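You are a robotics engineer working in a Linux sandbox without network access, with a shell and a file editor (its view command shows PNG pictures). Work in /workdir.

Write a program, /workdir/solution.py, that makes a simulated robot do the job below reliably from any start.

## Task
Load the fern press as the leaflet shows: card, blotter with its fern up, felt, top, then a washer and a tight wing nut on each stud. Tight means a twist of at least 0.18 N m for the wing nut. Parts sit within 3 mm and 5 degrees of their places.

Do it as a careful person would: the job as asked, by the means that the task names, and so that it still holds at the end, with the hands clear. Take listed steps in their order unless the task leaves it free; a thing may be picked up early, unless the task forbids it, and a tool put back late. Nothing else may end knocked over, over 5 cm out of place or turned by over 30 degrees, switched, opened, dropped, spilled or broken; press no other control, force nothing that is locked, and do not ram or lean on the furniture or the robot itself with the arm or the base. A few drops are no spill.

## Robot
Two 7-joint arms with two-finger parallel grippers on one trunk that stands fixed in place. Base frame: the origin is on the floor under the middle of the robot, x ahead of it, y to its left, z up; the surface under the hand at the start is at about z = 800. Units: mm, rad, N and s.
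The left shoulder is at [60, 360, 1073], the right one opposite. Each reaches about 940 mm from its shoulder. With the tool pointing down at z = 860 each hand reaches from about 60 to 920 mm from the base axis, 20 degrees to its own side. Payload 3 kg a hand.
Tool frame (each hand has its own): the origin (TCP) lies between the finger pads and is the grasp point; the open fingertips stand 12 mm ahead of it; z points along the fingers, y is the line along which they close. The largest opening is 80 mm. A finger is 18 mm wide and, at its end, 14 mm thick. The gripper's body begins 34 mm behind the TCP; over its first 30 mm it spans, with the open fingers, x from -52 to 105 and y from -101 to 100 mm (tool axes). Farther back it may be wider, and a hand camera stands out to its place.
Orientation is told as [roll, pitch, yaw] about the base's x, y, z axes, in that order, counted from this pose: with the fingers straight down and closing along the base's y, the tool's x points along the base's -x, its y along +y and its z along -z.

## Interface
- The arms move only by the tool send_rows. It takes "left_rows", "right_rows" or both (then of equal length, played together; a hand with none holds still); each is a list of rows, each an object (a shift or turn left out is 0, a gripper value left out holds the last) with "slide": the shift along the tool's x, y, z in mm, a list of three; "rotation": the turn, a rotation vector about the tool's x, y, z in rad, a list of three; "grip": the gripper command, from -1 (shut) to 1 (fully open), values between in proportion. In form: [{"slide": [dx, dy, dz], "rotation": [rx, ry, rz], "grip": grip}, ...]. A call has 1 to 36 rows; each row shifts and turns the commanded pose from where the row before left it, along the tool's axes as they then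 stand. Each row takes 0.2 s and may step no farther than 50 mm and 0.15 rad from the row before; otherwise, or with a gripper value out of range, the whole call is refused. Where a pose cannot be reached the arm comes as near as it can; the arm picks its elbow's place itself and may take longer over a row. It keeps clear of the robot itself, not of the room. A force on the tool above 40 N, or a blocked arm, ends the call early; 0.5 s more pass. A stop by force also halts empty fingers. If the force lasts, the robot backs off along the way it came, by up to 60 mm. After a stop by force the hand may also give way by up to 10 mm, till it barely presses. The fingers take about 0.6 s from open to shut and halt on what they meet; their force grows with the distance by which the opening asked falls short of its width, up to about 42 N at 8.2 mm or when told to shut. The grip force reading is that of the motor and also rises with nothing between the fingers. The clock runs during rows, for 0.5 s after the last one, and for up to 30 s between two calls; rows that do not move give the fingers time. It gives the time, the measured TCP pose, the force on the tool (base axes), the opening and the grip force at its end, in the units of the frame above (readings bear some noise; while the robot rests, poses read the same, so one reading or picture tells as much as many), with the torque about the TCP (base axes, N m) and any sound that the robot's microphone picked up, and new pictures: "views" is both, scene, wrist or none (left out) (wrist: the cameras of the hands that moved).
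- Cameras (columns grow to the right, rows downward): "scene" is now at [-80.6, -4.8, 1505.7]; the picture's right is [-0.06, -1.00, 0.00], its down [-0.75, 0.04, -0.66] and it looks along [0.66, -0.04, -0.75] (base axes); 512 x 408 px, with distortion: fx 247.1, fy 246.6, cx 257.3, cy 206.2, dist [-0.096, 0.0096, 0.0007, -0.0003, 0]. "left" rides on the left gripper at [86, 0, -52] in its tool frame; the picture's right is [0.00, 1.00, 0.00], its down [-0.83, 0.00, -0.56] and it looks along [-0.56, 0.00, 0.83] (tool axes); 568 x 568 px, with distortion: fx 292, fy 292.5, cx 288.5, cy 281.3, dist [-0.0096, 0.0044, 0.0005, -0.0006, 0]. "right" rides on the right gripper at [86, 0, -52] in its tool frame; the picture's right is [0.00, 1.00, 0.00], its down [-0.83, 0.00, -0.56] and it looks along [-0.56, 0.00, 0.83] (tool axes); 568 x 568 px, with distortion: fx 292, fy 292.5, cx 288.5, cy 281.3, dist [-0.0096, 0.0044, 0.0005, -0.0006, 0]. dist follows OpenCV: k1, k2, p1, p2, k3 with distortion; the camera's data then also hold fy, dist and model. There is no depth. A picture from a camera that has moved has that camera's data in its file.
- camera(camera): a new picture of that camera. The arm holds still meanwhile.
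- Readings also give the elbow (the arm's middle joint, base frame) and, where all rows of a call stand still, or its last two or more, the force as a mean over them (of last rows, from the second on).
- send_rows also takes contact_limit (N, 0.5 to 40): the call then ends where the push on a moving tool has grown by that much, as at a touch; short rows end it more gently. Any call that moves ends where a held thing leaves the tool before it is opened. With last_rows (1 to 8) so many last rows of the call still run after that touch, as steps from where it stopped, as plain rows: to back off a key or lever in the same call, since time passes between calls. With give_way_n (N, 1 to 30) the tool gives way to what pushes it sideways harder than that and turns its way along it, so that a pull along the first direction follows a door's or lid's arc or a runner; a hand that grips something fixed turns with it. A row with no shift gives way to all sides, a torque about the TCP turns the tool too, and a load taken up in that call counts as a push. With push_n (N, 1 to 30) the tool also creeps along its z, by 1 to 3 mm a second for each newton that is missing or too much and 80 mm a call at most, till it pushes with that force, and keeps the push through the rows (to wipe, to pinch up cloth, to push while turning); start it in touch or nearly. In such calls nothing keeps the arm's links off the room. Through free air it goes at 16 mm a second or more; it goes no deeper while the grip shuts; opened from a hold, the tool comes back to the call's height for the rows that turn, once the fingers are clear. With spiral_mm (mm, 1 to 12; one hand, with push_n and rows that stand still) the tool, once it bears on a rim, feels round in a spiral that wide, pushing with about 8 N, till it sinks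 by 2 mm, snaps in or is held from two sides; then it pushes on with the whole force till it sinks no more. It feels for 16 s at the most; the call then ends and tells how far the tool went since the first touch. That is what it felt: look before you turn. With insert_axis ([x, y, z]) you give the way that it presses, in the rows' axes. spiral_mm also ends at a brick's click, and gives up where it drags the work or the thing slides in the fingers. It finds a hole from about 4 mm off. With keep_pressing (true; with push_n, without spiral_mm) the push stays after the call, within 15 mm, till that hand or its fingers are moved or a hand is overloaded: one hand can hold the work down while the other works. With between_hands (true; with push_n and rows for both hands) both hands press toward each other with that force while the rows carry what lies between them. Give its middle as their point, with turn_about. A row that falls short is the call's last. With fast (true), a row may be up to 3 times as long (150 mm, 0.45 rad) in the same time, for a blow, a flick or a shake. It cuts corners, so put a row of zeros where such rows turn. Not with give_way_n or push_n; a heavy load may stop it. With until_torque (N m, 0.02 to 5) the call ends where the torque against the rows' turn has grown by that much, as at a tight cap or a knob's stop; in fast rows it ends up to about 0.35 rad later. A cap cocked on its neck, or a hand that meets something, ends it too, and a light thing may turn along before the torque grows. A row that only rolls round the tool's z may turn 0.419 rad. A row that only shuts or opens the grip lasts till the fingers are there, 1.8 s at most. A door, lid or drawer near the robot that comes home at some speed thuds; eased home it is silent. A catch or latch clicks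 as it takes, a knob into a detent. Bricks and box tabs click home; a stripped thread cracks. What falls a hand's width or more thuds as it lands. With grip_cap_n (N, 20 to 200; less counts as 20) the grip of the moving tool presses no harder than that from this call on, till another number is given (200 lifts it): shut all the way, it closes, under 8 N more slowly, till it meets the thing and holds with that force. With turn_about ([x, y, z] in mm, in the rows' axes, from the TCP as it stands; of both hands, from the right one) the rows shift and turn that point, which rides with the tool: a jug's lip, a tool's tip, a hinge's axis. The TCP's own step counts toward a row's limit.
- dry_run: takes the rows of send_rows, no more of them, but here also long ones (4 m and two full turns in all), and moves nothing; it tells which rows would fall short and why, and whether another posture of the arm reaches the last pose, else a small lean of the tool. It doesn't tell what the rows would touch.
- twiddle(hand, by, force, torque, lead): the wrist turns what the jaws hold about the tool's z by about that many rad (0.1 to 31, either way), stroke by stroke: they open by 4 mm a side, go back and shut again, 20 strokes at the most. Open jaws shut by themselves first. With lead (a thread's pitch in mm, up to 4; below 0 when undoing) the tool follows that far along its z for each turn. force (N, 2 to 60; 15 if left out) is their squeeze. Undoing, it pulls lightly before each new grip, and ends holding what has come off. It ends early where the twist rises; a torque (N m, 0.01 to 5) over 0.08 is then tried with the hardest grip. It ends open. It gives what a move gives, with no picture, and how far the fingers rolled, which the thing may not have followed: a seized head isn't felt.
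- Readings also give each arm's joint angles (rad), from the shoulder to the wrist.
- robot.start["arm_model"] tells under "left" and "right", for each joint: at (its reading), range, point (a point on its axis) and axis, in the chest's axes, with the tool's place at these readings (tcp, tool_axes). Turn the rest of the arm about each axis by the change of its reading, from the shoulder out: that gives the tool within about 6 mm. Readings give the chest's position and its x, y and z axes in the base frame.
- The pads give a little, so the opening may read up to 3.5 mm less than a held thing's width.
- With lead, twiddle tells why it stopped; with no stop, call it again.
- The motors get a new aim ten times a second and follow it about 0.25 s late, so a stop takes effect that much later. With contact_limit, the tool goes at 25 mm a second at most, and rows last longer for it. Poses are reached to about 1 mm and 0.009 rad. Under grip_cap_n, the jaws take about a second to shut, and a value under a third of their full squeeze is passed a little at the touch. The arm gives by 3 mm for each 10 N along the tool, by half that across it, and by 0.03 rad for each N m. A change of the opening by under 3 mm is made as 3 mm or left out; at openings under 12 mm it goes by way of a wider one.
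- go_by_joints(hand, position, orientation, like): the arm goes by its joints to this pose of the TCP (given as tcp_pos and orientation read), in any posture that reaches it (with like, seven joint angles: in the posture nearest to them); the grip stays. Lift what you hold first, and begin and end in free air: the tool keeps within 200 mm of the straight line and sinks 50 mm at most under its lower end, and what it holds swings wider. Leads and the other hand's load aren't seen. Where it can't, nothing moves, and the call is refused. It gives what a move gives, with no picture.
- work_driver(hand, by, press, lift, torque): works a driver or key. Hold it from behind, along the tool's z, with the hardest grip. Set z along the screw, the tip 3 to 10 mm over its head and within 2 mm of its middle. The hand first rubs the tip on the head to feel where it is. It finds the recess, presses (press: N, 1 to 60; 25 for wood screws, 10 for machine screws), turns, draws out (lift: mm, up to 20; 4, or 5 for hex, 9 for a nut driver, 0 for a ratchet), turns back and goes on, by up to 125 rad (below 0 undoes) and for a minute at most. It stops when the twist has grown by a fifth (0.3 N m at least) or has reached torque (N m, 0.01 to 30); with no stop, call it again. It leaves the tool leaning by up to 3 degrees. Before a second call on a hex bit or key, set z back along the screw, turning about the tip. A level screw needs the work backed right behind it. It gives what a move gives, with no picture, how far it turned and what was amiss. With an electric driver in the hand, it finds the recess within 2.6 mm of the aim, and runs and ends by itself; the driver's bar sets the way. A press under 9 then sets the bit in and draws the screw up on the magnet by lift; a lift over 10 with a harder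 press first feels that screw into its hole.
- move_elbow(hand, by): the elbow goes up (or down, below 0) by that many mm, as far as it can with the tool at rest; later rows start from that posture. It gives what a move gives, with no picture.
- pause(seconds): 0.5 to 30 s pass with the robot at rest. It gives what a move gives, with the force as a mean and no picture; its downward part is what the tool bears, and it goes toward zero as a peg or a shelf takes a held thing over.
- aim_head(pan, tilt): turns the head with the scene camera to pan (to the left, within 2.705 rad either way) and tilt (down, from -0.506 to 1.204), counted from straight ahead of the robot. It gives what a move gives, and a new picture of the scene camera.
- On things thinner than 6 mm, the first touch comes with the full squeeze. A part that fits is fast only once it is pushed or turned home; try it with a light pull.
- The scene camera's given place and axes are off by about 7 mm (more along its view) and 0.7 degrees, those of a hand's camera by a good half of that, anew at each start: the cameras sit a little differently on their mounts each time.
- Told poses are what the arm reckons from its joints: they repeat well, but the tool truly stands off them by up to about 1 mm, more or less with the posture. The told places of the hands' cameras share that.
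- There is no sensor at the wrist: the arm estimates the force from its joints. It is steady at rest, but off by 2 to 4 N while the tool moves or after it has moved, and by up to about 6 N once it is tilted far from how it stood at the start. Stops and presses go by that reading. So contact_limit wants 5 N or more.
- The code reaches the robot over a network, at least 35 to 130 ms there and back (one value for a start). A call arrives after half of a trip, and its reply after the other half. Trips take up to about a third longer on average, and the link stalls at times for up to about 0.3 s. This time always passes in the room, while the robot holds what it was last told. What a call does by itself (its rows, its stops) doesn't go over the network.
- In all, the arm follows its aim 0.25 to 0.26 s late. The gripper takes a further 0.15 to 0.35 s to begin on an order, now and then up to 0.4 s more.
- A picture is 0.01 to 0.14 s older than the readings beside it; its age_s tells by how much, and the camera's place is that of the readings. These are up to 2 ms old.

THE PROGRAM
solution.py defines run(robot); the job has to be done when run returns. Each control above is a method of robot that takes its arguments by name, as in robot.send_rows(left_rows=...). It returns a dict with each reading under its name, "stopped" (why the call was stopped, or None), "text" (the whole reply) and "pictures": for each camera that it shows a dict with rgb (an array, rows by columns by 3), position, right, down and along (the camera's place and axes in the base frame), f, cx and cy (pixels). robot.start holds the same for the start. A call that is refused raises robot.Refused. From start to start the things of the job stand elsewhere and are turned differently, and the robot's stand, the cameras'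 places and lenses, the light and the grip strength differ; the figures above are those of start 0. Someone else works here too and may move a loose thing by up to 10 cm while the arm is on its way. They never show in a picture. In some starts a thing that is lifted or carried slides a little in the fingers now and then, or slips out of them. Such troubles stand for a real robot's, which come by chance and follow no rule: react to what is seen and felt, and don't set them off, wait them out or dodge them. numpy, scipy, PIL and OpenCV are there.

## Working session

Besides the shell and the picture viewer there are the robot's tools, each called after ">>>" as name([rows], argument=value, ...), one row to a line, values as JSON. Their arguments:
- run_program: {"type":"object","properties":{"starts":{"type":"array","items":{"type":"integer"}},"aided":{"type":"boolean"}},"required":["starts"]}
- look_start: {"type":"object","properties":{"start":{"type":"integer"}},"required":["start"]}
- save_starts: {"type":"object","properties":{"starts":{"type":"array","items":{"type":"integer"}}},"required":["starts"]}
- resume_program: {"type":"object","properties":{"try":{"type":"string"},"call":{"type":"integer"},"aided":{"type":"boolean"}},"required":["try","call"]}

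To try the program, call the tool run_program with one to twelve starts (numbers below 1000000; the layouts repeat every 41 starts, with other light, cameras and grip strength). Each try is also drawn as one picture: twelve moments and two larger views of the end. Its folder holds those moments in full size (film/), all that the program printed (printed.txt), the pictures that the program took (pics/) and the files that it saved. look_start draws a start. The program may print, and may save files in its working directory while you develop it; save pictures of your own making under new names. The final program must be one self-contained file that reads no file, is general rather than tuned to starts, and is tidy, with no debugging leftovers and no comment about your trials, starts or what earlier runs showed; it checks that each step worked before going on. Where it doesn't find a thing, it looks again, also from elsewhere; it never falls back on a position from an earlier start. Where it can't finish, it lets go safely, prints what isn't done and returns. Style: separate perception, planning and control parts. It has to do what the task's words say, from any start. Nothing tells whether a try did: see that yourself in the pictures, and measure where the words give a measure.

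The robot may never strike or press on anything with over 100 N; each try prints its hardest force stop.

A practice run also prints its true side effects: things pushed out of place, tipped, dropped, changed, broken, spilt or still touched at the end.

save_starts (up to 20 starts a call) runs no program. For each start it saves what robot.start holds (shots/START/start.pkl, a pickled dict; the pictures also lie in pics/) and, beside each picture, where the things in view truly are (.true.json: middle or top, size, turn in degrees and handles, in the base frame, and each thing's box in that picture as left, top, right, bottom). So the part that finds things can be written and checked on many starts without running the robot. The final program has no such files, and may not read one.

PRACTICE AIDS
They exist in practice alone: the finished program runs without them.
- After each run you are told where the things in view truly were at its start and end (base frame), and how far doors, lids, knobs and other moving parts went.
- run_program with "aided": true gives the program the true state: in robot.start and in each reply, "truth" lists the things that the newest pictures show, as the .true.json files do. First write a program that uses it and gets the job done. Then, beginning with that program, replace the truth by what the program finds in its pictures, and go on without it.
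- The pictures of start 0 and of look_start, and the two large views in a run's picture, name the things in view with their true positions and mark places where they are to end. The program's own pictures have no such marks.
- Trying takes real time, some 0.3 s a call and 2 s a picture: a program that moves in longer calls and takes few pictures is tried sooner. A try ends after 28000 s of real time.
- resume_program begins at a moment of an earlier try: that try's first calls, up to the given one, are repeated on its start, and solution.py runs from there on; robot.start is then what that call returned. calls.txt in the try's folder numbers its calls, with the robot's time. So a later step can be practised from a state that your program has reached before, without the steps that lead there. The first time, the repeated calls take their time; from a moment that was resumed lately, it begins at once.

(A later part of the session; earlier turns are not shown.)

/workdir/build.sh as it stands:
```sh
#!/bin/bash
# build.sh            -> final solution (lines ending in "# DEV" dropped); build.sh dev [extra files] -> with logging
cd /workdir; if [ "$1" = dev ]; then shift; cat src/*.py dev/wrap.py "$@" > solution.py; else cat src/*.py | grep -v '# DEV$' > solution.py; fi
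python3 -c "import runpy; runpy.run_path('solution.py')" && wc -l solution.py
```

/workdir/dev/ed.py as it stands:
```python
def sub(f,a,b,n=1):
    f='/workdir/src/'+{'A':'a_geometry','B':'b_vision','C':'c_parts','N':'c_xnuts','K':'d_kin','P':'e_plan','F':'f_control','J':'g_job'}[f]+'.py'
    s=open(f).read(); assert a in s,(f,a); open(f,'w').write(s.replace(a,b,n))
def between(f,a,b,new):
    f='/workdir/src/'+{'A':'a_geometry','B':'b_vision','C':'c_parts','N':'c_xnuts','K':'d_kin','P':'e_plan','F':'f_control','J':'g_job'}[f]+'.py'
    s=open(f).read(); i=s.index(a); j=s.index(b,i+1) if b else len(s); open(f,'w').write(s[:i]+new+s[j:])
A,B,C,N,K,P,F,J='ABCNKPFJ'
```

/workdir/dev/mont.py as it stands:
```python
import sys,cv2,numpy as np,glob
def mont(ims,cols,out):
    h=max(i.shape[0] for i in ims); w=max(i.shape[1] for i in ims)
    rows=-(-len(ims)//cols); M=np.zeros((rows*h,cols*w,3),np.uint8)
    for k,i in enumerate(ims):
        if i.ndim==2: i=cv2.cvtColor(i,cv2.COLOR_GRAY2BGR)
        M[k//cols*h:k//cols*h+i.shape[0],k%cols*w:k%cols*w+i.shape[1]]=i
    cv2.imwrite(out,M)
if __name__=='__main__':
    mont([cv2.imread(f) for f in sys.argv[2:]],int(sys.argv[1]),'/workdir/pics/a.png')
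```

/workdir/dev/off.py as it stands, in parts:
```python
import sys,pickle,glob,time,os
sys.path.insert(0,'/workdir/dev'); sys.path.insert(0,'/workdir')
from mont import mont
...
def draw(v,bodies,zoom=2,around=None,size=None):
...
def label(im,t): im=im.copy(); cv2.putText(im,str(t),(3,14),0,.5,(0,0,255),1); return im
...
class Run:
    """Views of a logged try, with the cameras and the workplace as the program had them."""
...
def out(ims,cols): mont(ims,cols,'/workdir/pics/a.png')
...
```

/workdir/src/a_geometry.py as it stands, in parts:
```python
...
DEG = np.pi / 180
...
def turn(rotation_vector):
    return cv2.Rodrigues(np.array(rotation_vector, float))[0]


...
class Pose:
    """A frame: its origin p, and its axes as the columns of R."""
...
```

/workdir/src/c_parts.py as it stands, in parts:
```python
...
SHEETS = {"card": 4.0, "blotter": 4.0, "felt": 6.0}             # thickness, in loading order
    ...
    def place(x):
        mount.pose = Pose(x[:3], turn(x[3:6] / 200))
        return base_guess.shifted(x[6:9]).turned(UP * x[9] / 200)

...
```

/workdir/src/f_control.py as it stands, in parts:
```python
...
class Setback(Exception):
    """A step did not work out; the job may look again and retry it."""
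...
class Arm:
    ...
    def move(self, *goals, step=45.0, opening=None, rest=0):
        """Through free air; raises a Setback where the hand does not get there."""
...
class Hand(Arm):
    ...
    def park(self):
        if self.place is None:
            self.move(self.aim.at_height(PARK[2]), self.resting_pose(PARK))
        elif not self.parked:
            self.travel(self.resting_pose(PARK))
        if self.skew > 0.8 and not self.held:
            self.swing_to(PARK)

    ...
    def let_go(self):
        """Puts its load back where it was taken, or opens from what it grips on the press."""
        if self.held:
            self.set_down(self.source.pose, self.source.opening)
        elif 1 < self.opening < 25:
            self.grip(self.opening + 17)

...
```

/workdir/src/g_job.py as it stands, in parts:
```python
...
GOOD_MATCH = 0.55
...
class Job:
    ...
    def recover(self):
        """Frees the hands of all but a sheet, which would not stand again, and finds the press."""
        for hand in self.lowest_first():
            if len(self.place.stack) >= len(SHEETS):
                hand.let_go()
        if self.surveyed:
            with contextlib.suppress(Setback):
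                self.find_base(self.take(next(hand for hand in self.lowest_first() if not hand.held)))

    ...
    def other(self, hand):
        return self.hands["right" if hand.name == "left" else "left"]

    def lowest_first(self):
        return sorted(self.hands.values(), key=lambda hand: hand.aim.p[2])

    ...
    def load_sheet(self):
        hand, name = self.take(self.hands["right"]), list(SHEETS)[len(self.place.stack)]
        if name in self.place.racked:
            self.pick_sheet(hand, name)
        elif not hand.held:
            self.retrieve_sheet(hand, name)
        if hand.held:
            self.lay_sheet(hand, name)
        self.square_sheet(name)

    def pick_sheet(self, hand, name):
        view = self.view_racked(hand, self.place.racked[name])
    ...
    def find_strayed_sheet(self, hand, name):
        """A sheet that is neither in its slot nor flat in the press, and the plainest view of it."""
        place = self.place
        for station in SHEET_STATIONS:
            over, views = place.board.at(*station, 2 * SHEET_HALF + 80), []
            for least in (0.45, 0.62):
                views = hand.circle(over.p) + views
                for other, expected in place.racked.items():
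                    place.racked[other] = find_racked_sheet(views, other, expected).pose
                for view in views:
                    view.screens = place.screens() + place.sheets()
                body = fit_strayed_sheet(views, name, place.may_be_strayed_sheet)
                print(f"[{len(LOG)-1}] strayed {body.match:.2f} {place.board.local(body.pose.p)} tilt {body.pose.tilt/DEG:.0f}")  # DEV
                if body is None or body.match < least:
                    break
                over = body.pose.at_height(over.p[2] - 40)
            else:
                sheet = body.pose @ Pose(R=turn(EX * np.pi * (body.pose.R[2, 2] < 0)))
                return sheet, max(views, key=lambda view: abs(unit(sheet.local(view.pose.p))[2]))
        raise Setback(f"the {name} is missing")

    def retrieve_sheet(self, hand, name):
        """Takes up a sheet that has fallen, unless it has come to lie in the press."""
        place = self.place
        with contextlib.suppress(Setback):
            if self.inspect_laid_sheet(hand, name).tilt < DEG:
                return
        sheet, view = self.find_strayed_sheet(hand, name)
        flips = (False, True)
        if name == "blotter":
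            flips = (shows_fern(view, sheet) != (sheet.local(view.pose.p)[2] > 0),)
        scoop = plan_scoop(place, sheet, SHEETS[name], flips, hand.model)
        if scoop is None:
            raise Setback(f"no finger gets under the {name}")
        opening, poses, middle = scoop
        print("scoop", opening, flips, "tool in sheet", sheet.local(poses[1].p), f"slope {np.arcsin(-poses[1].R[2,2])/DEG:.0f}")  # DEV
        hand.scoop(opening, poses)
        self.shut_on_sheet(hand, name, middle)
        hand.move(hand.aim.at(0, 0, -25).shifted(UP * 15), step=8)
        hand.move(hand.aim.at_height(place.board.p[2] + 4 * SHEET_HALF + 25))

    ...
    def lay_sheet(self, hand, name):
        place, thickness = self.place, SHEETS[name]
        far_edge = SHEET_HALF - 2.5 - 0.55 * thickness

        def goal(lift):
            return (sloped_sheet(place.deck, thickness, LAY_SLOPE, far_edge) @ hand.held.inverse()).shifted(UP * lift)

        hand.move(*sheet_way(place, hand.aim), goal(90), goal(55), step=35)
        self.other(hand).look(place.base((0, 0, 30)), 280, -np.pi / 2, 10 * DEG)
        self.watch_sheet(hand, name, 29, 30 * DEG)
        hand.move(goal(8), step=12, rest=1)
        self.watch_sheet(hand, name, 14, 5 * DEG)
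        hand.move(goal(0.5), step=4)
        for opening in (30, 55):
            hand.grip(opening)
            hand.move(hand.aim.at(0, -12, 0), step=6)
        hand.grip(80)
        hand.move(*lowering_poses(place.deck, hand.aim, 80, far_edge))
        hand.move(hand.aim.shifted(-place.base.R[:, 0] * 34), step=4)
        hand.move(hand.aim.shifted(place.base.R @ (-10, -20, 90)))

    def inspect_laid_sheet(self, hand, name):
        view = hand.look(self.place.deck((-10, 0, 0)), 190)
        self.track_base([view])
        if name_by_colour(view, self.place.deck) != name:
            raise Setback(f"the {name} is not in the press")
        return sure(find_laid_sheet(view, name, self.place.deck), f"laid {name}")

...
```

```bash
cd /workdir && cat src/c_parts.py
```

```text
# =============================================================================
# Perception: the things of this job
# =============================================================================

TABLE_GUESS = 800.0
MAT_HALF, MAT_THICKNESS = (149.7, 309.6), 9.3
PRESS_HALF, BASE_THICKNESS, TOP_THICKNESS = 75.0, 16.1, 12.0
STUDS, STUD_RADIUS, STUD_HEIGHT = rectangle(60, 60), 3.0, 58.2
STUD_NUMBERS = frozenset(range(len(STUDS)))
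HANDLE_HALF, HANDLE_HEIGHT, SPACER_HEIGHT = (50, 11.5), 20.0, 14.0
SHEET_HALF, SHEET_CUT = 70.0, 27.0
SHEETS = {"card": 4.0, "blotter": 4.0, "felt": 6.0}             # thickness, in loading order
BLUE_TO_BROWN = ("felt", "blotter", "card")
WASHER_RADIUS, WASHER_THICKNESS, RAIL_HEIGHT = 10.0, 2.0, 8.0

# Where the board's fittings hold the parts, in the frame of the mat's top; the search begins there.
BASE_PLACE, TOP_PLACE = (45, 0, 0), (50, 215, SPACER_HEIGHT)
SLOTS = [(x, -215, 0) for x in (115, 60, 5)]
RAIL_PLACES = [(-100, y, RAIL_HEIGHT) for y in (75, 25, -25, -75)]

# Sections through a finger as (distance outward from its pad, tool z).
FINGER_SECTIONS = (((-1.5, 10), (15.5, 10), (15.5, -8), (-1.5, -8)),
                   ((8, -7), (16, -7), (28, -23), (28, -34), (16, -34)))

LEVEL_SLACK = (6, 6, 0, 0, 0, 0.08)
LOOSE_SLACK = (6, 6, 4, 0, 0, 0.08)
FREE_SLACK = (8, 8, 8, 0.15, 0.15, 0.1)


def finger_shape(opening):
    edges = []
    for side in (-1, 1):
        for line in (((9.5, -5), (9.5, 7)), ((14.5, -5), (14.5, 7)), ((2, 9.1), (8, 9.1)),
                     ((10, 9.1), (13, 9.1))):
            ends = [(8.8, side * (opening / 2 + y), z) for y, z in line]
            edges.append(Shape.edge(*ends, EX, EX, 1.0))
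    return Shape(*edges)


def stud_shape(low, at=(0, 0)):
    return Shape(Shape.barrel(STUD_RADIUS - 0.15, low, STUD_HEIGHT - 1, (STUD_HEIGHT - low) / 7, at),
                 Shape.ring(2.1, STUD_HEIGHT, 10, at))


MAT = Shape.prism(rectangle(*MAT_HALF), 0, 0, 15, foot=False)
BASE = Shape(Shape.prism(rectangle(74.7, 74.7), 0, BASE_THICKNESS, 8, foot=False),
             *[stud_shape(BASE_THICKNESS + 6, at) for at in STUDS])
TOP = Shape(Shape.prism(rectangle(PRESS_HALF, PRESS_HALF), 0, TOP_THICKNESS, 9),
            *[Shape.ring(3.4, TOP_THICKNESS, 12, at) for at in STUDS])
SHEET_OUTLINE = np.array([turn(UP * quarter * np.pi / 2)[:2, :2] @ (SHEET_HALF, side * (SHEET_HALF - SHEET_CUT))
                          for quarter in range(4) for side in (-1, 1)])
SHEET_SHAPES = {name: Shape.prism(SHEET_OUTLINE, -thickness / 2, thickness / 2, 7)
                for name, thickness in SHEETS.items()}
WASHER = Shape(Shape.ring(WASHER_RADIUS, WASHER_THICKNESS, 28), Shape.ring(WASHER_RADIUS, 0, 28, face=-UP),
               Shape.ring(-3.45, WASHER_THICKNESS, 16), Shape.ring(-3.45, 0, 8, face=-UP))


def level_picture(view, image, frame, half_x, half_y, step):
    """The image as seen from straight above the frame's level, rows along x and columns along y."""
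    x, y = np.meshgrid(np.arange(-half_x, half_x + 1, step), np.arange(-half_y, half_y + 1, step),
                       indexing="ij")
    points = frame(np.stack([x, y, 0 * x], -1))
    return view.sample(view.project(points), np.float32(image)), points


def find_board(view):
    """The mat, roughly: a rectangle that is cooler in colour than the wood around it."""
    middle = Pose((550, 0, TABLE_GUESS + MAT_THICKNESS))
    warmth, points = level_picture(view, view.tints().sum(-1), middle, 560, 800, 4)
    wood = np.median(warmth[len(warmth) // 3:-len(warmth) // 4])
    warm = np.tanh((warmth - wood + 0.22) / 0.08)
    ticks = np.arange(-100, 101) * 4.0
    grid = np.stack(np.meshgrid(ticks, ticks, [0], indexing="ij"), -1)[:, :, 0]
    best, board = 0.45, None
    for yaw in np.arange(-44, 45, 2) * DEG:
        outside = (np.abs(Pose.level((0, 0, 0), yaw).local(grid)[..., :2]) - MAT_HALF).max(-1)
        kernel = outside * np.exp(-0.5 * (outside / 20) ** 2)
        scores = cv2.filter2D(warm, -1, kernel / np.abs(kernel).sum(), borderType=cv2.BORDER_CONSTANT)
        if scores.max() > best:
            best, board = scores.max(), Pose.level(points.reshape(-1, 3)[scores.argmax()], yaw)
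    return board


def seat_camera(views):
    """A first estimate of a hand camera's mount, from where it sees its own fingers."""
    mount, view = views[0].camera.mount, views[0]
    mount.pose = Pose()
    points, tangents = finger_shape(view.opening).seen_from(view.pose.p, view.tool)
    shifts = np.array(list(itertools.product(np.arange(-14, 14.1, 0.6), repeat=2)))
    shifts = np.vstack([np.c_[shifts, np.full(len(shifts), z)] for z in np.arange(-19, 19.1, 0.8)])
    steady = np.mean([each.edge_map(1, masked=False) for each in views], 0)
    pixels = view.project(points - (shifts @ view.pose.R.T)[:, None])
    scores = steady[(view.bins(points, tangents), *view.index(pixels))]
    mount.pose = Pose(shifts[np.argmax(scores.mean(1))])


def locate(views, shape, pose, radius, spin=0.0, slack=LEVEL_SLACK):
    """The best fit of a shape within a level distance and turn of the pose."""
    size = np.linalg.norm(shape.points[:, :2], axis=1).max()
    steps = int(np.ceil(spin * size * views[0].scale_at(pose.p) / 5))
    turns = np.linspace(-spin, spin, 2 * steps + 1)
    return fit(views, shape, [pose] + scan(views[0], shape, pose, radius, turns), slack)[0]


def calibrate(views, base_guess):
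    """Finds a hand camera's mount from several views of the press base; returns the base."""
    seat_camera(views)
    mount = views[0].camera.mount
    marks = []
    for view in views:
        view.mask_own_hand()
        seen = locate([view], BASE, base_guess, 48, 5 * DEG, (6, 6, 4, 0.01, 0.01, 0.08))
        if seen.match > 0.6:
            base_guess = Pose.level(seen.pose.p, seen.pose.yaw)
            marks.append((view, view.project(seen.pose(BASE.points[::40]))))
    if len(marks) < 3:
        return None
    fingers = views[0].tool(finger_shape(views[0].opening).points)
    finger_marks = views[0].project(fingers)

    def place(x):
        mount.pose = Pose(x[:3], turn(x[3:6] / 200))
        return base_guess.shifted(x[6:9]).turned(UP * x[9] / 200)

    def misses(x):
        points = place(x)(BASE.points[::40])
        return np.concatenate([view.project(points) - pixels for view, pixels in marks]
                              + [views[0].project(fingers) - finger_marks]).ravel()

    solution = least_squares(misses, np.r_[mount.pose.p, np.zeros(7)], loss="soft_l1").x
    return Body(BASE, place(solution), LOOSE_SLACK)


def refine_calibration(views, bodies):
    """Adjusts the mounts and the bodies together, to the fingers and the bodies' edges."""
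    fingers = [(view, Body(finger_shape(view.opening), view.tool, (0.1, 0.1, 0.1, 0, 0, 0), True))
               for view in views]
    adjust(fingers + [(view, body) for view in views for body in bodies], (2.5, 2, 1.5, 1.5, 1, 1, 1),
           [view.camera.mount for view in views])


MAT_TINT = vec(-0.14, 0.02)


def balance_colours(views, board):
    """Sets a camera's gains so that the mat takes its usual colour."""
    views[0].camera.gains = np.ones(3)
    bare = board(patch(12, 280, count=15) - 60 * EX)
    red, yellow = np.median(np.vstack([view.tints(bare) for view in views]), 0) - MAT_TINT
    views[0].camera.gains = np.exp([-red, 0, yellow])


def slot_pose(board, slot):
    """A sheet upright in a slot: its x points up and its z at the robot."""
    return board.at(*slot) @ Pose(UP * SHEET_HALF, np.c_[UP, EY, -EX])


def find_racked_sheet(views, name, expected):
    """A sheet stands loosely in its slot, so it may lean either way."""
    foot = expected((-SHEET_HALF, 0, 0))
    leans = [expected.turned(expected.R[:, 1] * lean * DEG, foot) for lean in (-4, -2, 0, 2, 4)]
    poses = [scan(views[0], SHEET_SHAPES[name], lean, 6, count=1)[0] for lean in leans]
    return fit(views, SHEET_SHAPES[name], poses, (1.5, 5, 2, 0.02, 0.03, 0.005))[0]


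def find_laid_sheet(view, name, deck):
    """A sheet lies flat between the studs, or hangs with one side on two of them."""
    half = SHEETS[name] / 2
    rim, seat = Shape.prism(SHEET_OUTLINE, 0, half, 7, foot=False), deck.at(0, 0, half)
    flat = locate([view], rim, seat, 6, 0, (6, 6, 3, 0, 0, 0.08))
    flat.pose = Pose(view.on_level(view.project(flat.pose.p), seat.p[2])[0], flat.pose.R)
    sides = [heading(deck.yaw + quarter * np.pi / 2) for quarter in range(4)]
    hung = [locate([view], rim, seat.turned(np.cross(side, UP) * slope * DEG, deck.p - side * SHEET_HALF),
                   14, 0, (6, 6, 2, 0.04, 0.04, 0.08))
            for side in sides for slope in (7, 11, 15, 19) if flat.match < 0.8]
    return max([flat] + hung, key=lambda body: body.match + 0.1 * (body is flat))


def outline_poses(view):
    """Poses at which a sheet shares four corners in a row with an even patch of the picture."""
    roughness = view.edge_map(0).max(0)
    for limit, rounding in itertools.product((0.15, 0.22, 0.3, 0.45), (2, 4)):
        even = cv2.morphologyEx((roughness < limit) * view.clear, cv2.MORPH_OPEN, np.ones((5, 5)))
        for outline in cv2.findContours(even, cv2.RETR_LIST, cv2.CHAIN_APPROX_SIMPLE)[0]:
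            corners = cv2.approxPolyDP(cv2.convexHull(outline), rounding, True)
            if len(corners) < 4 or cv2.contourArea(outline) < 1200:
                continue
            rays = view.rays(corners) @ view.pose.R
            for first, phase in itertools.product(range(len(rays)), (0, 1)):
                model = np.c_[SHEET_OUTLINE[phase:phase + 4] * 0.96, np.zeros(4)]
                seen = np.roll(rays[:, :2] / rays[:, 2:], first, 0)[:4]
                turns, places = cv2.solvePnPGeneric(model, seen, np.eye(3), None, flags=cv2.SOLVEPNP_IPPE)[1:3]
                yield from (view.pose @ Pose(p.ravel(), turn(r)) for r, p in zip(turns, places))


def fit_strayed_sheet(views, name, possible):
    """The best fit of a sheet, whichever way it lies, among the poses that pass a test; or None."""
    shape, bodies = SHEET_SHAPES[name], []
    for view in views:
        edge_map = view.edge_map(3)

        def score(pose):
            points, tangents = shape.seen_from(view.pose.p, pose)
            return edge_map[(view.bins(points, tangents), *view.index(view.project(points)))].mean()

        for pose in sorted(filter(possible, outline_poses(view)), key=score)[-30:]:
            body = Body(shape, pose, (30, 30, 30, 0.3, 0.3, 0.3))
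            adjust([(view, body)], (6, 4, 3, 2))
            adjust([(each, body) for each in views], (6, 4))
            bodies += fit(views, shape, [body.pose], FREE_SLACK)
    for _ in range(2):
        for body in bodies:
            body.match *= shown_share(views, body) * possible(body.pose)
        if not bodies:
            return None
        found = best(bodies)
        bodies = fit(views, shape, [found.pose.at(0, 0, z) for z in range(-6, 7, 2)], FREE_SLACK)
    return found


def face_tints(view, sheet):
    return view.tints(sheet(patch(45, 45, count=21)))


def warmth_of(view, sheet):
    return np.median(face_tints(view, sheet).sum(1))


def name_by_colour(view, sheet):
    """Of a sheet that lies face up in the light; None for wood, which is as brown as the card but streaky."""
    name = BLUE_TO_BROWN[np.searchsorted((-0.3, 0.3), warmth_of(view, sheet))]
    return None if name == "card" and face_tints(view, sheet)[:, 0].std() > 0.025 else name


def shows_fern(view, sheet):
    red, yellow = face_tints(view, sheet).T
    return len(red) > 0 and np.mean(yellow - 2 * red - np.percentile(yellow - 2 * red, 25) > 0.25) > 0.05


def find_strayed_top(view, last, floor):
    """The top, once it was moved or has fallen: it lies level at some height, or leans on something."""
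    level = Pose.level(last.at_height(floor).p, last.yaw)
    poses = [level.shifted(UP * lift) for lift in (7, 30, STUD_HEIGHT)]
    poses += [level.shifted(UP * 25).turned(heading(k * np.pi / 4) * 18 * DEG) for k in range(8)]
    return best(locate([view], TOP, pose, 110, 40 * DEG, FREE_SLACK) for pose in poses)


def washer_spots(view, area):
    """Places over an area (a flat box) where something like a washer shows, flat or leaning."""
    middle, lean = Pose(view.on_level(view.centre, area.pose.p[2])[0] + UP * 3), Pose(R=turn(EX * 30 * DEG))
    poses = scan(view, WASHER, middle, 200, count=12)
    poses += [pose @ lean for pose in scan(view, WASHER.mapped(lean.R), middle, 160, np.arange(8) * np.pi / 4, 12)]
    bodies = fit([view], WASHER, poses, (3, 3, 3, 0.2, 0.2, 0))
    return [body.pose.p for body in bodies
            if body.match * shown_share([view], body) > 0.65 and area.distance(body.pose.p) < 15]


def shown_share(views, body):
    """Falls from 1 toward 0 once most of a body is hidden."""
    return min(1, np.mean([view.shows(body.pose(body.shape.points)) for view in views]) / 0.6)


def fit_washer(views, near):
    """A washer's pose from views on several sides; mostly it lies flat, but it may lean on something."""
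    bodies = [best(locate(views, WASHER, Pose(near - UP * low), 20, 0, (4, 4, 2, 0, 0, 0)) for low in (0, 3, -3, 7))]
    if bodies[0].match < 0.75:
        leans = [turn(heading(toward * DEG) * tilt * DEG) for tilt in (10, 28, 48, 70) for toward in range(0, 360, 30)]
        ticks = np.arange(-15, 15.1, 1.2)
        grid = near + np.stack(np.meshgrid(ticks, ticks, ticks[4:-4]), -1).reshape(-1, 3)
        scores = np.zeros((len(leans), len(grid)))
        for view in views:
            edge_map, shifts = view.edge_map(1), view.project(grid[:, None]) - view.project(near)
            for score, axes in zip(scores, leans):
                points, tangents = (rows[::2] for rows in WASHER.seen_from(view.pose.p, Pose(near, axes)))
                score += edge_map[(view.bins(points, tangents), *view.index(view.project(points) + shifts))].mean(1)
        poses = [Pose(grid[scores[k].argmax()], leans[k]) for k in np.argsort(-scores.max(1))[:8]]
        bodies += fit(views, WASHER, poses, (3, 3, 3, 0.3, 0.3, 0))
    for body in bodies:
        body.match *= shown_share(views, body)
    return best(bodies)


def fit_stud(views, low, expected):
    """The free end of a stud: first in each view alone, then in all of them."""
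    shape = stud_shape(low)
    seen = [locate([view], shape, expected, 9, 0, (3, 3, 0, 0, 0, 0)).pose.p for view in views]
    guesses = [Pose((a + b) / 2) for a, b in itertools.combinations_with_replacement(seen, 2)]
    return fit(views, shape, guesses, (3, 3, 2, 0, 0, 0))[0]


def find_held(view, shape, held, play):
    """A small part between the fingers; it may have slid down by its play, or aside, or tipped."""
    rest = view.tool @ held
    shifts = [(0, 0, -down) for down in np.arange(0, max(play, 4.5), 2)] + [(aside, 0, 0) for aside in (2, 4, 6)]
    poses = [rest.at(*shift).turned(rest.R[:, 1] * tip) for shift in shifts for tip in (0, -0.5, 0.5)]
    bodies = fit([view], shape, poses, (0.5, 0.5, 0.5, 0.01, 0.1, 0.1), True)
    return max(bodies, key=lambda body: body.match + 0.12 * (body.expected is poses[0]))


def likely_slide(held, shift, play):
    """One camera only tells a held part's shift across its sight; a large one is downward if it can be."""
    across = unit(np.cross(EY, held.p - LENS))
    small = np.clip(shift @ across, -1.2, 1.2)
    large = shift @ across - small
    down = np.clip(large / across[2], 0, play)
    return 0.7 * small * across + ((large - down * across[2]) / across[0], 0, down)


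def press_shape(stack_height, covered):
    """The base with as much of its studs as stands out, and with the top once that is on."""
    low = stack_height - TOP_THICKNESS if covered else 0
    rim = Shape.prism(rectangle(74.8, 74.8), low, stack_height if covered else BASE_THICKNESS, 8, foot=False)
    return Shape(rim, *[stud_shape(stack_height + 4, at) for at in STUDS])
```

```bash
cd /workdir && cat > dev/v.py <<'EOF'
from off import *
ims=[]
for a in sys.argv[1:]:
    n,i=a.split(':'); r=Run(n); i=int(i); ims.append(label(cv2.resize(draw(r[i],[],1)[:470],None,fx=.8,fy=.8,interpolation=cv2.INTER_AREA),f'{n} {i}'))
out(ims,3)
EOF
python3 dev/v.py 031_start37:22 031_start37:23 031_start37:27 031_start20:47 031_start29:29 031_start29:31
```

```text
(no output)
```

View /workdir/pics/a.png

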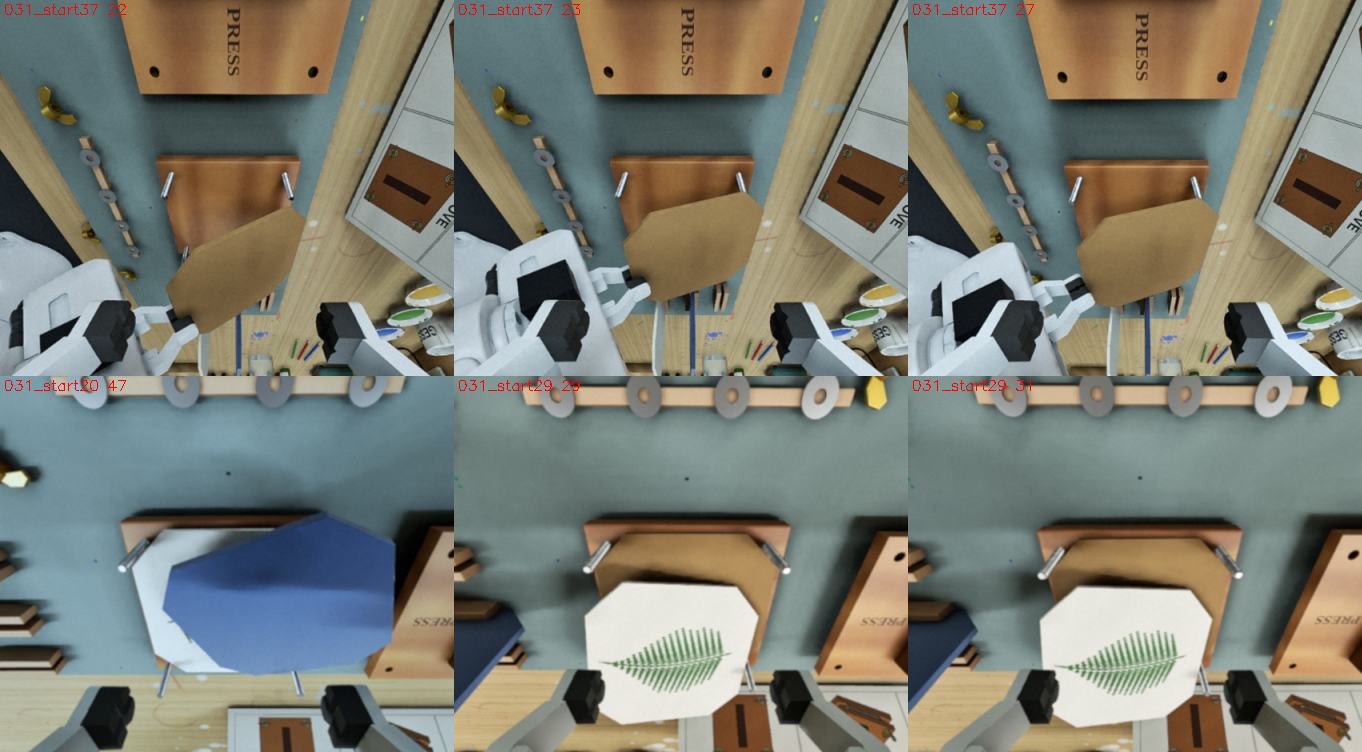

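```bash
cd /workdir && grep -h "laid " runs/030_*/out.txt runs/031_start{15,28,38,25}/out.txt | awk '{for(i=1;i<=NF;i++) if($i=="laid") printf "%s %s; ", $(i+1), $(i+2)}' ; echo; python3 - <<'EOF'
import sys; sys.path.insert(0,'/workdir/dev')
from ed import *
sub(J,"        hand.move(goal(8), step=12, rest=1)\n","        hand.move(goal(55), goal(8), step=12, rest=1)\n")
sub(C,"""                yield from (view.pose @ Pose(p.ravel(), turn(r)) for r, p in zip(turns, places))""",
"""                yield from (view.pose @ Pose(p.ravel(), turn(r)) for r, p in zip(turns, places) if np.isfinite(r).all())""")
sub(J,"""            if len(self.place.stack) >= len(SHEETS):
                hand.let_go()
        if self.surveyed:""","""            if hand.held:
                self.other(hand).park()
            if len(self.place.stack) >= len(SHEETS):
                hand.let_go()
        if self.surveyed:""")
sub(J,"""        for hand in self.lowest_first():
            for step in (hand.let_go, hand.park):""","""        for hand in sorted(self.lowest_first(), key=lambda hand: bool(hand.held)):
            for step in (hand.let_go, hand.park):""")
sub(J,'''        """A sheet that is neither in its slot nor flat in the press, and the plainest view of it."""''',
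'''        """A sheet that is neither in its slot nor flat in the press, and the plainest view of it; or Nones."""''')
sub(J,'''        raise Setback(f"the {name} is missing")

    def retrieve''','''        return None, None

    def retrieve''')
sub(J,"""            if self.inspect_laid_sheet(hand, name).tilt < DEG:
                return
        sheet, view = self.find_strayed_sheet(hand, name)
""","""            if self.inspect_laid_sheet(hand, name, 0.76).tilt < DEG:
                return
        sheet, view = self.find_strayed_sheet(hand, name)
        if sheet is None:
            return
""")
sub(J,"def inspect_laid_sheet(self, hand, name):","def inspect_laid_sheet(self, hand, name, least=GOOD_MATCH):")
sub(J,"""f"laid {name}")""","""f"laid {name}", least)""")
EOF
cat dev/after1.py dev/wrap.py; sed -n 1,30p src/a_geometry.py
```

```text
card 0.62; card 0.63; card 0.68; card 0.68; card 0.68; card 0.66; card 0.68; card 0.65; card 0.72; card 0.54; card 0.66; card 0.63; card 0.62; card 0.65; card 0.66; card 0.56; card 0.60; card 0.66; card 0.71; card 0.66; card 0.93; card 0.90; blotter 0.99; blotter 1.00; card 0.72; card 0.60; card 0.60; card 0.59; card 0.60; card 0.69; card 0.56; card 0.60; card 0.65; card 0.63; card 0.59; card 0.71; card 0.60; card 0.71; card 0.59; card 0.79; card 0.88; blotter 0.97; blotter 1.00; felt 0.88; felt 0.88; card 0.49; card 0.90; card 0.88; blotter 1.00; blotter 0.99; felt 0.94; felt 0.91; card 0.84; card 0.93; blotter 0.96; blotter 0.96; blotter 0.97; felt 0.90; felt 0.96; card 0.97; card 0.93; blotter 0.56; blotter 0.56; blotter 0.46; blotter is; blotter 0.51; blotter 1.00; blotter 1.00; blotter 0.99; blotter 0.99; felt 0.93; felt 0.97; felt 0.90; felt 0.96; 
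def _after(robot):
    job = Job.me
    if job.place.tight == STUD_NUMBERS and SECOND:
        print('SECOND PASS'); job.place.tight -= set(SECOND); job.straight = False; job.run(); job.finish()
    hand = job.hands['left']; hand.look(job.place.deck.p, 200); hand.look(job.place.deck.p, 200, -np.pi/2, 35*DEG); hand.park()
SECOND = (2, 3)


# ---- development logging
import pickle, sys, time, traceback
LOG = []
def _caller(skip=()):
    f = sys._getframe(2); names = []
    while f and len(names) < 2:
        n = f.f_code.co_name
        if n not in ('view', 'look', 'circle', 'call', 'attempt', '<listcomp>', '<lambda>', 'play', 'move', 'travel', '_view', '_call') + skip: names.append(n)
        f = f.f_back
    return '<'.join(names)
def _instrument():
    call = Link.call
    def _call(self, c, **k):
        r = call(self, c, **k); Link.now = self.readings["clock"]; Link.n = getattr(Link, 'n', 0) + 1
        x = [l[:150] for l in r['text'].split('\n') if not l.startswith(('left_', 'right_', 'clock', 'chest', 'head', 'stops so far', 'taken', 'left joints', 'right joints')) and 'changed by as much' not in l]
        if x: print('   !!', _caller(), x)
        if c == 'camera':
            pic = dict(r['pictures'][k['camera']]); pic['png'] = cv2.imencode('.png', pic.pop('rgb'))[1]
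            job = getattr(Job, 'me', None); h = k['camera']
            cam = job.hands[h].camera if job and h in job.hands else None
            LOG.append(dict(tag=_caller(), n=Link.n, cam=h, pic=pic, truth=r.get('truth'), mount=cam and dict(cam.mount.pose.__dict__), gains=cam and cam.gains,
                            place=_dump(job.place) if job and job.place else None,
                            read={a: b for a, b in self.readings.items() if a not in ('pictures', 'arm_model', 'truth')}))
        return r
    Link.call = _call
    g = globals(); old = g['sure']
    def sure2(body, what, *a, **k):
        if body is not None: print(f'  [{len(LOG)-1}] {what} {body.match:.2f}', body.pose.p, f'yaw {body.pose.yaw/DEG:.1f} tilt {body.pose.tilt/DEG:.1f}')
        return old(body, what, *a, **k)
    g['sure'] = sure2
    import builtins
    T0 = time.time()
    g['print'] = lambda *a, **k: builtins.print(f"{getattr(Link,'now',0):.0f}s r{time.time()-T0:.0f} #{getattr(Link,'n',0)}", *a, **k)
    init = Job.__init__
    def init2(self, robot): Job.me = None; init(self, robot); Job.me = self
    Job.__init__ = init2
def _dump(x):
    if isinstance(x, Pose): return {'POSE': (x.p.copy(), x.R.copy())}
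    if isinstance(x, Workplace): return _dump(x.__dict__)
    if isinstance(x, dict): return {k: _dump(v) for k, v in x.items()}
    if isinstance(x, (list, tuple, set)): return type(x)(_dump(v) for v in x)
    return x
def _load(x):
    if isinstance(x, dict): return Pose(*x['POSE']) if 'POSE' in x else {k: _load(v) for k, v in x.items()}
    if isinstance(x, (list, tuple, set)): return type(x)(_load(v) for v in x)
    return x
_run = run
def run(robot):
    np.set_printoptions(suppress=True, linewidth=200, precision=1)
    real = sys.stdout; sys.stdout = open('out.txt', 'w', buffering=1); t0 = time.time()
    _instrument()
    for part in (globals().get('_main', _run), globals().get('_after')):
        try: part and part(robot)
        except Exception: traceback.print_exc(limit=-4, file=sys.stdout)
    print('END real', round(time.time() - t0), 'cpu', round(time.process_time()), 'pictures', len(LOG))
    pickle.dump(LOG, open('log.pkl', 'wb')); sys.stdout = real
"""Load the fern press: card, blotter, felt, top, four washers, four wing nuts.

The file has five parts: geometry, perception, planning, control and the job.
Lengths are in mm, angles in rad, all in the robot's base frame unless said.
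"""
import contextlib
import functools
import itertools

import cv2
import numpy as np
from scipy import ndimage
from scipy.optimize import least_squares
from scipy.spatial.transform import Rotation

# =============================================================================
# Geometry
# =============================================================================

DEG = np.pi / 180
EX, EY, UP = np.eye(3)
TOOL_DOWN = np.diag([-1.0, 1.0, -1.0])      # tool axes with the fingers straight down
TIP = 12.0                                  # fingertips ahead of the TCP


def vec(*values):
    return np.array(values, float)


def unit(v):
```

```bash
cd /workdir && grep -n "goal(55), goal(8)\|isfinite\|return None, None\|0.76\|bool(hand.held)" src/*.py && ./build.sh && cp solution.py bak/final_a.py && awk 'length>120{print FILENAME": "FNR": "length}' solution.py; python3 -m pyflakes solution.py 2>&1 | head; cat src/a_geometry.py | sed -n 30,158p; cat src/c_xnuts.py src/d_kin.py
```

```text
src/c_parts.py:195:                yield from (view.pose @ Pose(p.ravel(), turn(r)) for r, p in zip(turns, places) if np.isfinite(r).all())
src/g_job.py:69:        for hand in sorted(self.lowest_first(), key=lambda hand: bool(hand.held)):
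src/g_job.py:234:        return None, None
src/g_job.py:240:            if self.inspect_laid_sheet(hand, name, 0.76).tilt < DEG:
src/g_job.py:277:        hand.move(goal(55), goal(8), step=12, rest=1)
2285 solution.py
python3.13: No module named pyflakes
def unit(v):
    return v / np.maximum(np.linalg.norm(v, axis=-1, keepdims=True), 1e-12)


def wrap(angle, period=2 * np.pi):
    return (angle + period / 2) % period - period / 2


def turn(rotation_vector):
    return cv2.Rodrigues(np.array(rotation_vector, float))[0]


def turn_vector(matrix):
    return Rotation.from_matrix(matrix).as_rotvec()


def heading(angle):
    return vec(np.cos(angle), np.sin(angle), 0)


def bearing(v):
    return np.arctan2(v[1], v[0])


def flat_distance(a, b):
    return np.hypot(a[0] - b[0], a[1] - b[1])


def swing_vector(a, b):
    """The shortest rotation that takes unit vector a to unit vector b."""
    axis = np.cross(a, b)
    return unit(axis) * np.arctan2(np.linalg.norm(axis), a @ b)


class Pose:
    """A frame: its origin p, and its axes as the columns of R."""

    def __init__(self, p=(0, 0, 0), R=np.eye(3)):
        self.p, self.R = np.array(p, float), np.array(R, float)

    @staticmethod
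    def level(p, yaw):
        return Pose(p, turn(UP * yaw))

    def __call__(self, points):
        return np.asarray(points, float) @ self.R.T + self.p

    def __matmul__(self, other):
        return Pose(self(other.p), self.R @ other.R)

    def local(self, points):
        return (np.asarray(points, float) - self.p) @ self.R

    def inverse(self):
        return Pose(-self.p @ self.R, self.R.T)

    def at(self, x, y, z):
        """The same axes at a point given in this frame."""
        return Pose(self((x, y, z)), self.R)

    def shifted(self, shift):
        return Pose(self.p + shift, self.R)

    def at_height(self, z):
        return Pose((self.p[0], self.p[1], z), self.R)

    def turned(self, rotation_vector, about=None):
        """Turned by a base-frame rotation about a point (its origin if none)."""
        about = self.p if about is None else about
        matrix = turn(rotation_vector)
        return Pose(about + matrix @ (self.p - about), matrix @ self.R)

    @property
    def yaw(self):
        return bearing(self.R[:, 0])

    @property
    def tilt(self):
        return np.arccos(np.clip(self.R[2, 2], -1, 1))


def tool_axes(yaw, lean=0.0, toward=0.0):
    """Fingers down and turned by yaw; then the wrist leans toward a bearing."""
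    return turn(np.cross(UP, heading(toward)) * lean) @ turn(UP * yaw) @ TOOL_DOWN


def swing_and_yaw(axes):
    """Splits tool axes into the lean (a rotation vector) and the yaw before it."""
    swing = swing_vector(-UP, axes[:, 2])
    return swing, bearing((turn(-swing) @ axes @ TOOL_DOWN)[:, 0])


class Box:
    """A block given by its x, y and z ranges in a frame."""

    def __init__(self, frame, *ranges):
        low, high = np.sort(ranges, 1).T
        self.pose, self.half = frame.at(*(low + high) / 2), (high - low) / 2

    def distance(self, points):
        """Below zero inside."""
        beyond = np.abs(self.pose.local(points)) - self.half
        return np.linalg.norm(np.maximum(beyond, 0), axis=-1) + np.minimum(beyond.max(-1), 0)

    def blocks(self, eye, points):
        """Whether it stands between the eye and each point."""
        origin = self.pose.local(eye)
        sight = self.pose.local(points) - origin + 1e-9
        first, second = (-self.half - origin) / sight, (self.half - origin) / sight
        enter, leave = np.minimum(first, second).max(-1), np.maximum(first, second).min(-1)
        return np.maximum(enter, 0) < np.minimum(leave, 1)

    def edge_points(self, spacing):
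        points = []
        for axis in range(3):
            ticks = [(-h, h) for h in self.half]
            ticks[axis] = np.linspace(-1, 1, int(2 * self.half[axis] / spacing) + 2) * self.half[axis]
            points.append(np.stack(np.meshgrid(*ticks), -1).reshape(-1, 3))
        return self.pose(np.vstack(points))


def rectangle(half_x, half_y, x=0.0, y=0.0):
    return np.array([(-1, -1), (1, -1), (1, 1), (-1, 1)]) * (half_x, half_y) + (x, y)


def patch(half_x, half_y, z=0.0, count=9):
    """A level grid of points."""
    ticks = np.linspace(-1, 1, count)
    return np.array([(x * half_x, y * half_y, z) for x in ticks for y in ticks])


BOSS_RADIUS, BOSS_HEIGHT, WING_THICKNESS, PITCH = 7.0, 9.0, 3.0, 1.0
WING = np.array([(6, 2), (12, 4), (17, 11), (16, 18), (11, 19), (6, 10)], float)


def nut_shape():
    """A wing nut: its origin under the boss, z along its bore and x along its wings."""
    wing = Shape.prism(WING, -WING_THICKNESS / 2, WING_THICKNESS / 2, 2.0, smooth=True).rows
    wing = Shape(wing[(wing[:, 0] > BOSS_RADIUS) | (wing[:, 1] > BOSS_HEIGHT)])
    wings = [wing.mapped(np.c_[side * EX, UP, EY]) for side in (-1, 1)]
    return Shape(*wings, Shape.barrel(BOSS_RADIUS, 0, BOSS_HEIGHT, 2.0),
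                 Shape.ring(BOSS_RADIUS, BOSS_HEIGHT, 22), Shape.ring(BOSS_RADIUS, 0, 22, face=-UP))


def nut_distance(points):
    """How far points in a nut's frame are outside it, roughly; below zero inside."""
    x, y, z = np.moveaxis(points, -1, 0)
    boss = np.maximum(np.hypot(x, y) - BOSS_RADIUS, np.abs(z - BOSS_HEIGHT / 2) - BOSS_HEIGHT / 2)
    wing = np.abs(y) - WING_THICKNESS / 2
    for corner, along in zip(WING, unit(np.roll(WING, -1, 0) - WING)):
        wing = np.maximum(wing, (np.abs(x) - corner[0]) * along[1] - (z - corner[1]) * along[0])
    return np.minimum(boss, wing)


NUT = nut_shape()
NUT.distance = nut_distance
NUT_POINTS = np.array(list(itertools.product(np.arange(-15, 16, 2.5), (-5.5, 0, 5.5), np.arange(1, 19, 2.3))))
NUT_POINTS = NUT_POINTS[nut_distance(NUT_POINTS) < -0.3]
NUT_MIDDLE = NUT_POINTS.mean(0)


def brass_map(view, glare=False):
    """From 0 to 1, how much each pixel looks like brass: yellow without wood's red, or glaring."""
    red, yellow = np.moveaxis(view.tints(), -1, 0)
    brass = (yellow - 1.5 * np.abs(red) - 0.26) / 0.2
    if glare:
        green = view.rgb[..., 1] + 6
        ground = cv2.morphologyEx(cv2.GaussianBlur(green, (0, 0), 1), cv2.MORPH_OPEN, np.ones((27, 27)))
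        brass = np.maximum(brass, (green / ground - 1.25) / 0.15 * (red < 0.15) * (green > 150))
    return np.float32(np.clip(brass, 0, 1) * (red > -0.15))


def brass_spots(view, area):
    """Places over an area (a flat box) where a nut's worth of brass shows."""
    brass, points = level_picture(view, brass_map(view) * view.clear, area.pose.at(0, 0, BOSS_RADIUS),
                                  *area.half[:2], 1.5)
    amount = cv2.GaussianBlur(brass, (0, 0), 7)
    spots = points[(amount == ndimage.maximum_filter(amount, 17)) & (amount > 0.08)]
    return spots[view.shows(spots)]


def fit_nut(views, near):
    """A nut's pose from views on several sides: first by its outlines, then by its edges."""
    ticks = np.arange(-32, 33.0)
    grid = near + np.stack(np.meshgrid(ticks, ticks, ticks, indexing="ij"), -1)
    filled = np.mean([cv2.GaussianBlur(brass_map(view, True), (0, 0), 1)[view.index(view.project(grid))]
                      for view in views], 0) ** 2

    def fill(points):
        cells = np.clip(np.round(points - grid[0, 0, 0]), 0, len(ticks) - 1).astype(int)
        return filled[tuple(np.moveaxis(cells, -1, 0))].mean(-1)

    middle = near
    for _ in range(5):
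        weights = filled ** 3 * (np.linalg.norm(grid - middle, axis=-1) < 20) + 1e-12
        middle = np.average(grid.reshape(-1, 3), 0, weights.ravel())
    turns = Rotation.random(3000, random_state=0).as_matrix()
    clouds = (NUT_POINTS - NUT_MIDDLE) @ turns.transpose(0, 2, 1) + middle
    likely = np.argsort(-fill(clouds))[:150]
    shifts = np.array(list(itertools.product(np.arange(-3, 3.1, 1.5), repeat=3)))
    scores = fill(clouds[likely, None] + shifts[:, None])
    poses = []
    for k in np.argsort(-scores.max(1)):
        pose = Pose(middle + shifts[scores[k].argmax()], turns[likely[k]]).at(*-NUT_MIDDLE)
        if len(poses) < 8 and all(abs(pose.R[:, 0] @ old.R[:, 0]) + pose.R[:, 2] @ old.R[:, 2] < 1.93
                                  for old in poses):
            poses.append(pose)
    for view in views:
        poses += scan(view, NUT, Pose(middle - NUT_MIDDLE), 8, np.arange(0, 180, 10) * DEG, 1)
    slack = (3, 3, 3, 0.2, 0.2, 0.2)
    bodies = fit(views, NUT, poses, slack)
    for _ in range(2):
        nearby = [bodies[0].pose.turned(0.15 * axis).shifted(np.roll(axis, 1)) for axis in (*np.eye(3), *-np.eye(3))]
        bodies = fit(views, NUT, [body.pose for body in bodies[:3]] + nearby, slack)
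    bodies[0].match *= min(1, fill(bodies[0].pose(NUT_POINTS)) / 0.45)
    return bodies[0]


# =============================================================================
# Planning
# =============================================================================

class ArmModel:
    """Kinematics of one arm, to foresee what it reaches and how its wrist must roll."""

    def __init__(self, start, name):
        model = start["arm_model"][name]
        chest = Pose(start["chest position"], np.transpose(start["chest axes"]))
        self.rest = np.array(model["at"])
        self.low, self.high = np.transpose(model["range"])
        self.points = chest(model["point"])
        self.axes = unit(np.array(model["axis"]) @ chest.R.T)
        self.tool = chest @ Pose(model["tcp"], np.transpose(model["tool_axes"]))
        self.shoulder = self.points[0]
        self.other_shoulder = chest(np.multiply(model["point"][0], (1, -1, 1)))
        self.sense = np.sign(self.axes[0][2])       # of the first joint about the vertical

    def forward(self, joints):
        """The tool's pose and the Jacobian (m and rad) at these joint angles."""
        R, p = np.eye(3), np.zeros(3)
        points, axes = [], []
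        for point, axis, angle in zip(self.points, self.axes, joints - self.rest):
            points.append(R @ point + p)
            axes.append(R @ axis)
            R = R @ turn(axis * angle)
            p = points[-1] - R @ point
        tool = Pose(p, R) @ self.tool
        return tool, np.vstack([np.cross(axes, tool.p - points).T / 1000, np.transpose(axes)])

    def solve(self, pose):
        """Elbow-up joint angles for a pose, and the room (rad) left to the nearest limit."""
        side = bearing(pose.p - self.shoulder)
        roll = self.sense * (side - swing_and_yaw(pose.R)[1])
        joints = vec(self.sense * side, 0, 0, 2.2, 0, 0.9, roll)
        for _ in range(40):
            tool, jacobian = self.forward(joints)
            error = np.r_[(pose.p - tool.p) / 1000, turn_vector(pose.R @ tool.R.T)]
            if np.abs(error).max() < 5e-4:
                break
            inverse = jacobian.T @ np.linalg.inv(jacobian @ jacobian.T + 2e-4 * np.eye(6))
            inward = np.clip(joints, self.low + 0.35, self.high - 0.35) - joints
            inward[6] = 0
            step = inverse @ error + 0.5 * (inward - inverse @ jacobian @ inward)
            joints = joints + step / max(1, np.abs(step).max() / 0.35)
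        else:
            return joints, -1.0
        middle = (self.low[6] + self.high[6]) / 2
        joints[6] = middle + wrap(joints[6] - middle)
        stretch = joints[3] - 0.6                   # the elbow is straight near 0.47
        apart = flat_distance(pose(hand_points(40)).T, self.other_shoulder).min()
        return joints, min(np.min(joints - self.low), np.min(self.high - joints), stretch, (apart - 122) / 300)

    def room(self, pose):
        return self.solve(pose)[1]

    def roll_offset(self, pose):
        """How far the pose's yaw is from the one that has the last joint in mid range."""
        return self.sense * ((self.low[6] + self.high[6]) / 2 - self.solve(pose)[0][6])

    def unwound_yaw(self, pose, roll=None):
        """The pose's yaw, counted so that the last joint stays within its range."""
        roll = self.solve(pose)[0][6] if roll is None else roll
        expected = bearing(pose.p - self.shoulder) - self.sense * roll
        return expected + wrap(swing_and_yaw(pose.R)[1] - expected)
```

```bash
cd /workdir && rm -rf bak/src_032 && cp -r src bak/src_032 && ./build.sh dev dev/after1.py; df -h /workdir | tail -1
```

```text
2360 solution.py
/dev/vda        252G  8.6G   73G  11% /
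```

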